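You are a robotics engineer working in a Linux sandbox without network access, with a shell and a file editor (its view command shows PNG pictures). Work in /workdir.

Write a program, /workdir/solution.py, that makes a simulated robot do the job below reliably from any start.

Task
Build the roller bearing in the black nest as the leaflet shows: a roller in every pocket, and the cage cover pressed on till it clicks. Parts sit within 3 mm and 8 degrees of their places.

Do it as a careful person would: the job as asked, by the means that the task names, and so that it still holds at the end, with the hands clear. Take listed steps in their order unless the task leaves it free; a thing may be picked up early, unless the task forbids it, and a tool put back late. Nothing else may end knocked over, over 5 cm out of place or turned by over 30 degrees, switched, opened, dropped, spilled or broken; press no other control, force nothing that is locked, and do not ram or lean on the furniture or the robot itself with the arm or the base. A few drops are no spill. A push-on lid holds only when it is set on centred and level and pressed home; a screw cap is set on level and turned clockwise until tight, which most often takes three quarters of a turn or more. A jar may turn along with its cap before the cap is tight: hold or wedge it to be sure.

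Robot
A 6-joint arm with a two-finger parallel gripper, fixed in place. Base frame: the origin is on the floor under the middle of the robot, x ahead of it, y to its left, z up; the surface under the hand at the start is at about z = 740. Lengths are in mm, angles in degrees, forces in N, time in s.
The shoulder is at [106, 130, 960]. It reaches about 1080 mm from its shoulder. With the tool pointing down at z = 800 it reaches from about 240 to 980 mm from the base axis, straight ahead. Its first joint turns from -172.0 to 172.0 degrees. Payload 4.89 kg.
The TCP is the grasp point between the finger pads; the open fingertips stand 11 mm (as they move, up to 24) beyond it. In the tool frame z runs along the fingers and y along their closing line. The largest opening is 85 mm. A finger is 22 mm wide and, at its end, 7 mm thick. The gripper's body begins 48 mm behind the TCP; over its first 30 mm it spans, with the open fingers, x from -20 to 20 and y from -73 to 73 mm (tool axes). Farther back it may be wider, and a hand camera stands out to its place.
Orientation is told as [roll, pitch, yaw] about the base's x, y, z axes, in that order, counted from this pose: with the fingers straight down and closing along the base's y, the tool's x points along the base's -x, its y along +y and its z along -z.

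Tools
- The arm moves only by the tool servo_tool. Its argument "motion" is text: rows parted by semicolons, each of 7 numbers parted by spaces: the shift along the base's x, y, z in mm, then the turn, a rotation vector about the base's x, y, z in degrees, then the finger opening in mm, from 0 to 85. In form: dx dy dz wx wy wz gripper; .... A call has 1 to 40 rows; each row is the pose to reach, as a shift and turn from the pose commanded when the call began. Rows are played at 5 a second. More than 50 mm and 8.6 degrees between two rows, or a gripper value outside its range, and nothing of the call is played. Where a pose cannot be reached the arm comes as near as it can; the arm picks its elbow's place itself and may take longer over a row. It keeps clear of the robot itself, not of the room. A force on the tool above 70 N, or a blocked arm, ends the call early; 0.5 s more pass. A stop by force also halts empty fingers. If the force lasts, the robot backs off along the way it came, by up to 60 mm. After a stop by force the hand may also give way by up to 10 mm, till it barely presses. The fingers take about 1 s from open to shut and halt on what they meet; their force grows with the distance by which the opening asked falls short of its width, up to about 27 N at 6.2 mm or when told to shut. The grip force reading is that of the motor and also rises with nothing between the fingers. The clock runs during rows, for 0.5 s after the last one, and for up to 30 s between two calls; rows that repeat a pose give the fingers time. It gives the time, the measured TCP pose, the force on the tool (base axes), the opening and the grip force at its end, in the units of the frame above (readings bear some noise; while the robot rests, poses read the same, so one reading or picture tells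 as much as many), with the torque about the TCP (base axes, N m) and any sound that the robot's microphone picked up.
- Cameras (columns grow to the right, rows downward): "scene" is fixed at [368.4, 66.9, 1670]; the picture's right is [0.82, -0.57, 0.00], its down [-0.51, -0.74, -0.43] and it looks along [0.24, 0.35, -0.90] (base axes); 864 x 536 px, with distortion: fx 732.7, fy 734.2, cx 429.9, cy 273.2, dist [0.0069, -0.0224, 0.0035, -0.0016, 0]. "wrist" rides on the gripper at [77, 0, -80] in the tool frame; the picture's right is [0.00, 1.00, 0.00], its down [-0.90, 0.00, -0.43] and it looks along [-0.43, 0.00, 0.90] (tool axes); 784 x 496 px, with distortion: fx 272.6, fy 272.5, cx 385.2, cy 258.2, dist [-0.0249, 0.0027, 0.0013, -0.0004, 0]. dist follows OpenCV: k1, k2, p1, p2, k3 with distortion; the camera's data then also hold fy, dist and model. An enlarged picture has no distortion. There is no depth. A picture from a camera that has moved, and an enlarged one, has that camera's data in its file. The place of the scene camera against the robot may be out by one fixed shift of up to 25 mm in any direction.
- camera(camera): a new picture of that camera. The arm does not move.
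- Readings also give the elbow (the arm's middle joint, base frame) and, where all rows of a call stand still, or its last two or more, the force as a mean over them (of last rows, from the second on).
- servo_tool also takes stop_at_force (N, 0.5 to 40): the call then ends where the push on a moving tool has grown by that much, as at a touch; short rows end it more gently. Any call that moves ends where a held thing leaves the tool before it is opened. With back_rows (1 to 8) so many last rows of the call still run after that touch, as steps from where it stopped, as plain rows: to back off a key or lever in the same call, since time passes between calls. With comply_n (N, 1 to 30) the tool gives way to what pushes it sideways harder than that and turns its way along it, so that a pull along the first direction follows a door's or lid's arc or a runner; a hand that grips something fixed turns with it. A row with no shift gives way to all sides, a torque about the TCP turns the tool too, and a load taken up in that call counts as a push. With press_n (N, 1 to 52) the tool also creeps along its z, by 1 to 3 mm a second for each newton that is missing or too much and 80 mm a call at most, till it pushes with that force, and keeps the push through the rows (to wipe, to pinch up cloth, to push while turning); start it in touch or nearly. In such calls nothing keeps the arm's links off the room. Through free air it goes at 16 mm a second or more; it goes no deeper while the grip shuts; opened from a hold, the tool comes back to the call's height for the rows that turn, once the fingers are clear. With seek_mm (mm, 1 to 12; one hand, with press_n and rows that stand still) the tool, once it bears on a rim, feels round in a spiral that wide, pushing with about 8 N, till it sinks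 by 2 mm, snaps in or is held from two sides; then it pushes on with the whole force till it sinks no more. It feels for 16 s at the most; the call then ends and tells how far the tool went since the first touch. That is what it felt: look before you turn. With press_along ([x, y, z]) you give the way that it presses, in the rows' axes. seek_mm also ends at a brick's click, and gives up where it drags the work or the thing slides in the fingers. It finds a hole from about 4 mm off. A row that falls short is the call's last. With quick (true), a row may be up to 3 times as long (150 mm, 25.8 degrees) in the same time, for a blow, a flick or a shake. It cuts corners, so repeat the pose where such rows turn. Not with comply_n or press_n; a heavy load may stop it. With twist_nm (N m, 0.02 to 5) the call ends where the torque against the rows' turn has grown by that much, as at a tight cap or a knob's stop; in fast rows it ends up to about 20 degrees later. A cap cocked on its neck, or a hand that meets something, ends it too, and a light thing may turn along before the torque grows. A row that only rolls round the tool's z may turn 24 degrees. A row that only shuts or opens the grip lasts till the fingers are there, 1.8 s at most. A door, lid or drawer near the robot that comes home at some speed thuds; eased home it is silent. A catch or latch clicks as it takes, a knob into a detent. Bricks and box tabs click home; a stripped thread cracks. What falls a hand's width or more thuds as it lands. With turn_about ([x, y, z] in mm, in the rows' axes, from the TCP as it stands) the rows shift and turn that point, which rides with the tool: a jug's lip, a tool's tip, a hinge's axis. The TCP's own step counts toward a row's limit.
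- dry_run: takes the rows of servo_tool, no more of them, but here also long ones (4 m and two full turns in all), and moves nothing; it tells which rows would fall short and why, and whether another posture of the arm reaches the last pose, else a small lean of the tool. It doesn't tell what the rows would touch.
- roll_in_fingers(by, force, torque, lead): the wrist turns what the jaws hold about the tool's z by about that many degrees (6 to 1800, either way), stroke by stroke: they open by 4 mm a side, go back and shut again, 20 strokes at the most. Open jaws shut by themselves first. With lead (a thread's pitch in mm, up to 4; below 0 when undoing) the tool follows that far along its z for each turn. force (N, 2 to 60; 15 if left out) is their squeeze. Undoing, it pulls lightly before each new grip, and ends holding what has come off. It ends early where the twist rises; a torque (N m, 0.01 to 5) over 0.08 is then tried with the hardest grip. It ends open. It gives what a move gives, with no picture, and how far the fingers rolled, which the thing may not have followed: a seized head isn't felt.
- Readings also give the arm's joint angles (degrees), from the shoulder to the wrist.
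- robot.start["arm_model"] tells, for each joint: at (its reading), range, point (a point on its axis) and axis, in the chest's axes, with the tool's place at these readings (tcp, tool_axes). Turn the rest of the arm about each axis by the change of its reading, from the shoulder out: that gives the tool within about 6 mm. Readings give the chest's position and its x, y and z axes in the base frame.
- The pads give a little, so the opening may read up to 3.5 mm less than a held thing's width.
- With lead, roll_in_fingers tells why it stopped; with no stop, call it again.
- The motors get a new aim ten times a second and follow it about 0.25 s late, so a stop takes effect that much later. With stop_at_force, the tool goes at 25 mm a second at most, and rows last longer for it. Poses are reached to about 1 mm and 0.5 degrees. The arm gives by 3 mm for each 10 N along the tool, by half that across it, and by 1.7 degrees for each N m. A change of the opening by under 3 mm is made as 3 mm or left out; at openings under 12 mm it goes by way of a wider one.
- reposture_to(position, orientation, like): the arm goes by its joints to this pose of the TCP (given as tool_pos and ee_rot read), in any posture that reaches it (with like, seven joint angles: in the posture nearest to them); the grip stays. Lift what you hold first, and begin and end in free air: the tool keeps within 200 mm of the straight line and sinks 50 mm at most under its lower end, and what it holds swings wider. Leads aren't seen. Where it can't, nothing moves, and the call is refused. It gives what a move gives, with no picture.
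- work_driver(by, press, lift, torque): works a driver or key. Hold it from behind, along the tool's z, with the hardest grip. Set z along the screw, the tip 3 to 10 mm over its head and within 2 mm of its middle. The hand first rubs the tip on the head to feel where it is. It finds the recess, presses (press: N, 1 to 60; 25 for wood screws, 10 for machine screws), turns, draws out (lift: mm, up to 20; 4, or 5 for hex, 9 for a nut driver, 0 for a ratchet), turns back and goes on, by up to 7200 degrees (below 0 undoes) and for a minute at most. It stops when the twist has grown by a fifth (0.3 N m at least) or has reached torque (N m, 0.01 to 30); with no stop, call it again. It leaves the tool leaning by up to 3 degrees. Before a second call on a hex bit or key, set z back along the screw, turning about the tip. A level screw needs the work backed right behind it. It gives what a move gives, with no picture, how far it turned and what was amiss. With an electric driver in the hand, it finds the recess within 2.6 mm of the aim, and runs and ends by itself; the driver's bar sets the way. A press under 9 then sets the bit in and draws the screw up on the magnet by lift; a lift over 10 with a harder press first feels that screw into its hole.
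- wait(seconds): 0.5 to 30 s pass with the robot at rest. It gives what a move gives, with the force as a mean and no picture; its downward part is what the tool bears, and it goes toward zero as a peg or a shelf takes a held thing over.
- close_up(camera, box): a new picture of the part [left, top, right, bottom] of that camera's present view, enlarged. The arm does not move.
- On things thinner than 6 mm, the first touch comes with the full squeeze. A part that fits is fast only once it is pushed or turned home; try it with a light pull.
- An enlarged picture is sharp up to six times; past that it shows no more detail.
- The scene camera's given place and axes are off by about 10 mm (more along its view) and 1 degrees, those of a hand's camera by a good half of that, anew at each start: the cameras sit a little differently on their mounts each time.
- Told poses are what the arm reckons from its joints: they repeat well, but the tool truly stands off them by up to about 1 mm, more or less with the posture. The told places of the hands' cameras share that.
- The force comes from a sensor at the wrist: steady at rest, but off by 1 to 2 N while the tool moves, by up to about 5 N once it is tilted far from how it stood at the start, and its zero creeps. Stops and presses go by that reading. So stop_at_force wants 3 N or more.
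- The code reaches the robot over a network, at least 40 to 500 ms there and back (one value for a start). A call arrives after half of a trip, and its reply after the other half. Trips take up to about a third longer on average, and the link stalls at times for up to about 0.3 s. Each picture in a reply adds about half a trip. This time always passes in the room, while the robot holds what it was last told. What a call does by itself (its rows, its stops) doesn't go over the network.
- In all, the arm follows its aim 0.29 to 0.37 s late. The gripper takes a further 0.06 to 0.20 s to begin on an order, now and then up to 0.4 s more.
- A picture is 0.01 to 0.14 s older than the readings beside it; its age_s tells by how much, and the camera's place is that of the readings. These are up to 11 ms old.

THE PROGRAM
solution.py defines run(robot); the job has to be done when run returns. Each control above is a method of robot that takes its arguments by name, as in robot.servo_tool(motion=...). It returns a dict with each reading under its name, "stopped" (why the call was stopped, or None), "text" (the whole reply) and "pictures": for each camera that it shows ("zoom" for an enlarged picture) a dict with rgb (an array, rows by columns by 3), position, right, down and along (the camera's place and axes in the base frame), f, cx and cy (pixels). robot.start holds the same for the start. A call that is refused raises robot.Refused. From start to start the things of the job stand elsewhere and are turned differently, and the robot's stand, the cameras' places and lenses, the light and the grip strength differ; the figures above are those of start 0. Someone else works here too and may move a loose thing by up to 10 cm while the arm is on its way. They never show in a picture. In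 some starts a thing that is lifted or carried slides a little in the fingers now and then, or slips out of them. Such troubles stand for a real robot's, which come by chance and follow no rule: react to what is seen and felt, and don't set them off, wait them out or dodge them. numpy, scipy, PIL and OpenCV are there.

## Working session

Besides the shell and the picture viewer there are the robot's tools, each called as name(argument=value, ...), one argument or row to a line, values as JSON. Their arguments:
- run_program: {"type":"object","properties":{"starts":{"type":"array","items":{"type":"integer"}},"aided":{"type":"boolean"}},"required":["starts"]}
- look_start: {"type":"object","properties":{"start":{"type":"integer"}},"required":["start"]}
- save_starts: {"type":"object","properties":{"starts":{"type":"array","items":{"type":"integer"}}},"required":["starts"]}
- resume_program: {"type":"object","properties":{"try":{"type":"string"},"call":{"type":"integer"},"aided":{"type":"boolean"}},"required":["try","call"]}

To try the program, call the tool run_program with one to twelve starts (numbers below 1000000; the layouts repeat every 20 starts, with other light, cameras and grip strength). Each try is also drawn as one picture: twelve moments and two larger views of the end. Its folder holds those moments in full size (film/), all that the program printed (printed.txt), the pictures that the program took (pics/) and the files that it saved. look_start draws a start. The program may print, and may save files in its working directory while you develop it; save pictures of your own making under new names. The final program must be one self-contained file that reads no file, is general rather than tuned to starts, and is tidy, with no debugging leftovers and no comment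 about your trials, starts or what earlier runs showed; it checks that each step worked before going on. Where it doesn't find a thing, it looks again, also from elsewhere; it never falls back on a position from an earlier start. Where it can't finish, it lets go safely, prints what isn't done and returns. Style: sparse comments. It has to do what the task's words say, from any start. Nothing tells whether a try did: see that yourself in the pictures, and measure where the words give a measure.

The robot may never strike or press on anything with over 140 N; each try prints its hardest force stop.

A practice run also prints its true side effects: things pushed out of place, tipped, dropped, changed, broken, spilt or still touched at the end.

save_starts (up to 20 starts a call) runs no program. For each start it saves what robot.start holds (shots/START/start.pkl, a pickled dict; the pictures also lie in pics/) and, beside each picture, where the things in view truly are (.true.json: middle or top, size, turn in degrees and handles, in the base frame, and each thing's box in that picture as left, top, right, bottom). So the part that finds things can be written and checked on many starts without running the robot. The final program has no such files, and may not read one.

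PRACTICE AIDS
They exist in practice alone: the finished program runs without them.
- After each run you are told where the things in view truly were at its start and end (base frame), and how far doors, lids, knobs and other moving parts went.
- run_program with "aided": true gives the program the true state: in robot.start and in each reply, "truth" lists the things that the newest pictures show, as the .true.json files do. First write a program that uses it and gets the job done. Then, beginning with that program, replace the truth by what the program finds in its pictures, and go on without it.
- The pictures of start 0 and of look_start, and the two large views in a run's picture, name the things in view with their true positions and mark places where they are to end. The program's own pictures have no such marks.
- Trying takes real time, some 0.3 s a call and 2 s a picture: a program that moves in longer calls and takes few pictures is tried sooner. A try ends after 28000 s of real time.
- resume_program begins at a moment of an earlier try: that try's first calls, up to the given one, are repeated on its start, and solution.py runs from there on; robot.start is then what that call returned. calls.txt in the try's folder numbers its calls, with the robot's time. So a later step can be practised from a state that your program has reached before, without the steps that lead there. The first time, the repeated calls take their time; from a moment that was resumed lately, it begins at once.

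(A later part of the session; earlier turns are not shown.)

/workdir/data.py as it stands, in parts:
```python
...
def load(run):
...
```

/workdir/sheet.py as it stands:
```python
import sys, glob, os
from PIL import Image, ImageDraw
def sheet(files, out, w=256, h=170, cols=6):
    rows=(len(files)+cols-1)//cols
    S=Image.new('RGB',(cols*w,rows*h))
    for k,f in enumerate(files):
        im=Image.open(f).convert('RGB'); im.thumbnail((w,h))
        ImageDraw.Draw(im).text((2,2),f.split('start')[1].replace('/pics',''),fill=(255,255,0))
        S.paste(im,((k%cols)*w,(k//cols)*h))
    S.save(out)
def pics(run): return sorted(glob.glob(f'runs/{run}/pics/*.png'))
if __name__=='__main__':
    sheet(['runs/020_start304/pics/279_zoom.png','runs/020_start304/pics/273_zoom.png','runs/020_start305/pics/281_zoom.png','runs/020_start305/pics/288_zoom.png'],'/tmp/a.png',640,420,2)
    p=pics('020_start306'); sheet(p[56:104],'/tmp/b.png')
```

View /tmp/c.png

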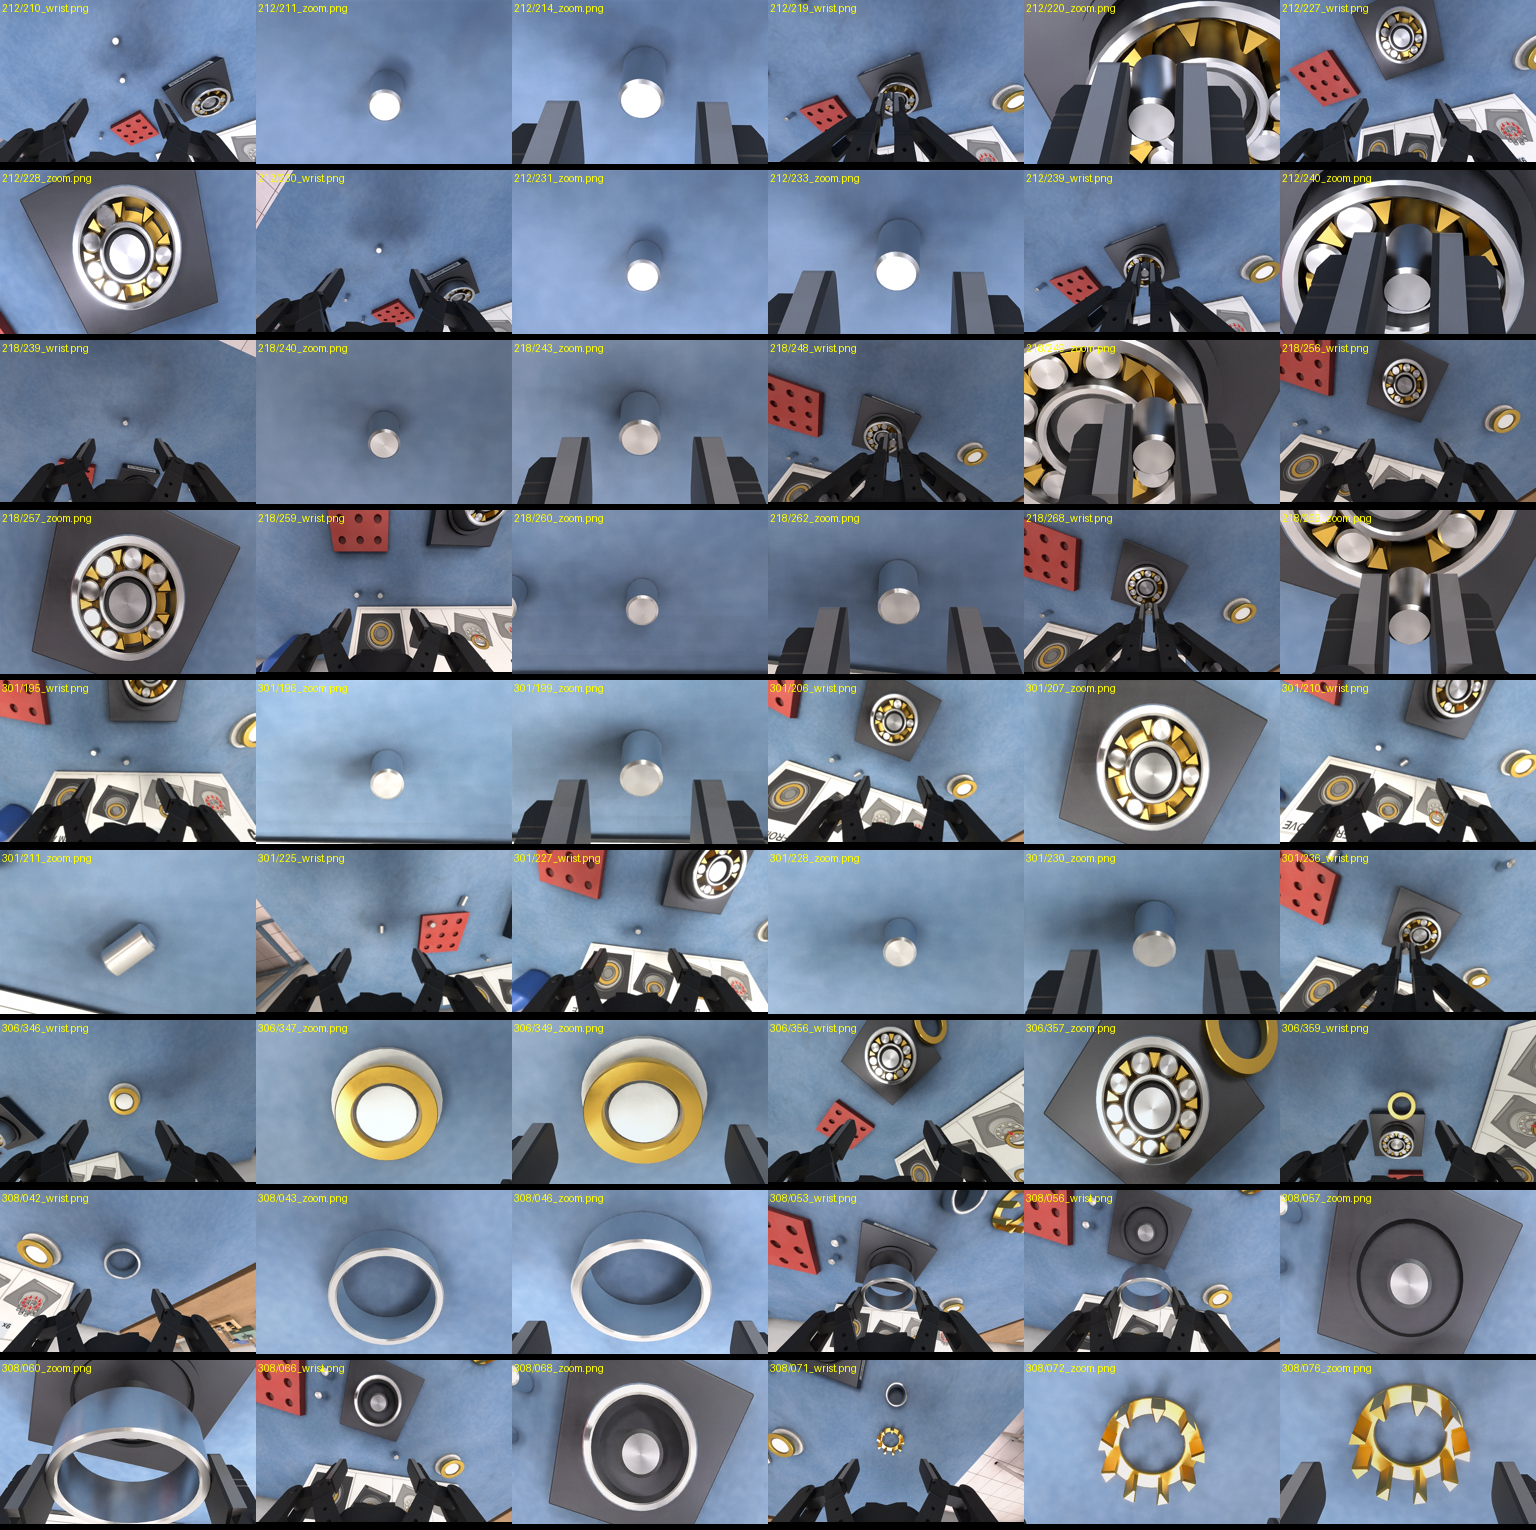

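```bash
cd /workdir && python3 - <<'E'
from sheet import *
def seg(run,start,n):
    p=[f for f in pics(run) if int(os.path.basename(f)[:3])>=start and 'scene' not in f]
    return p[:n]
a=seg('019_start211',126,15); b=seg('019_start214',143,15); c=seg('020_start302',183,11)
sheet([a[k] for k in (1,6,8,10,12,14)]+[b[k] for k in (1,6,8,10,12,14)]+[c[k] for k in (1,6,8,10)],'/tmp/d.png',400,290,4)
import json
for f in [a[k] for k in (6,8,10,12)]+[b[k] for k in (6,8,10,12)]: print(f,json.load(open(f[:-3]+'json'))['position'])
E
sed -n 108,150p runs/019_start211/calls.txt | tr '\n' ';'
```

```text
runs/019_start211/pics/139_zoom.png [533.8, 254.1, 913.5]
runs/019_start211/pics/146_zoom.png [532.4, 254.4, 912.2]
runs/019_start211/pics/151_zoom.png [532.9, 256.3, 912.1]
runs/019_start211/pics/158_zoom.png [533.5, 255.3, 911.8]
runs/019_start214/pics/157_zoom.png [535.7, 300.7, 912.8]
runs/019_start214/pics/162_zoom.png [536.2, 301.1, 913.0]
runs/019_start214/pics/169_zoom.png [536.7, 301.4, 912.1]
runs/019_start214/pics/175_zoom.png [535.7, 302.2, 911.9]
108 185.4 s servo_tool;109 187.2 s servo_tool;110 189.6 s servo_tool;111 191.8 s servo_tool;112 192.1 s camera;113 192.7 s close_up;114 194.2 s servo_tool;115 197.1 s servo_tool;116 198.1 s servo_tool;117 199.4 s servo_tool;118 199.7 s camera;119 200.2 s close_up;120 203.7 s servo_tool;121 204.7 s servo_tool;122 206.0 s servo_tool;123 206.2 s camera;124 206.7 s close_up;125 208.2 s servo_tool;126 210.9 s servo_tool;127 212.0 s servo_tool;128 213.3 s servo_tool;129 213.5 s camera;130 214.0 s close_up;131 215.6 s servo_tool;132 218.4 s servo_tool;133 220.1 s servo_tool;134 221.2 s servo_tool;135 223.2 s servo_tool;136 223.5 s camera;137 224.0 s close_up;138 226.6 s servo_tool;139 226.8 s camera;140 227.6 s close_up;141 229.6 s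 servo_tool;142 229.8 s close_up;143 232.6 s servo_tool;144 234.7 s servo_tool;145 237.2 s servo_tool;146 239.7 s servo_tool;147 239.9 s camera;148 240.4 s close_up;149 241.9 s servo_tool;150 244.8 s servo_tool;
```

View /tmp/d.png

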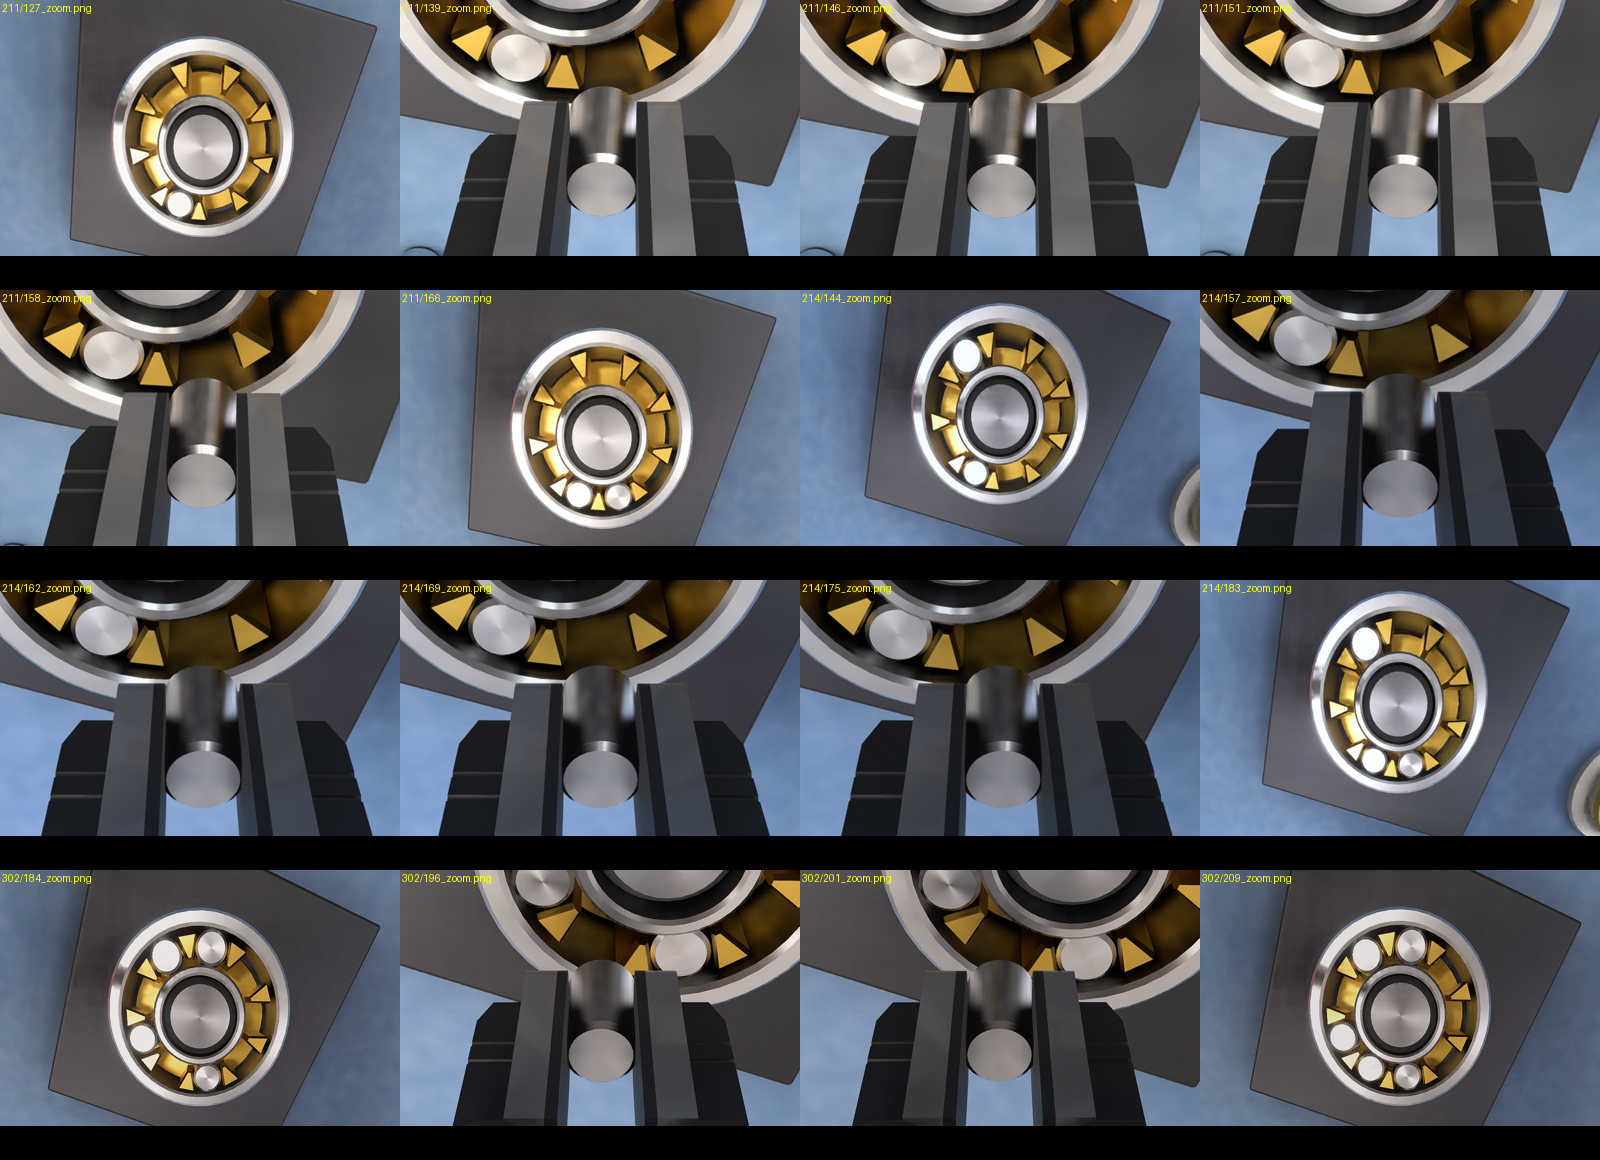

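```bash
cd /workdir && cmp solution.py runs/020_start309/solution.py && cmp solution.py runs/019_start210/solution.py && echo "same file as tried"
```

```text
same file as tried
```

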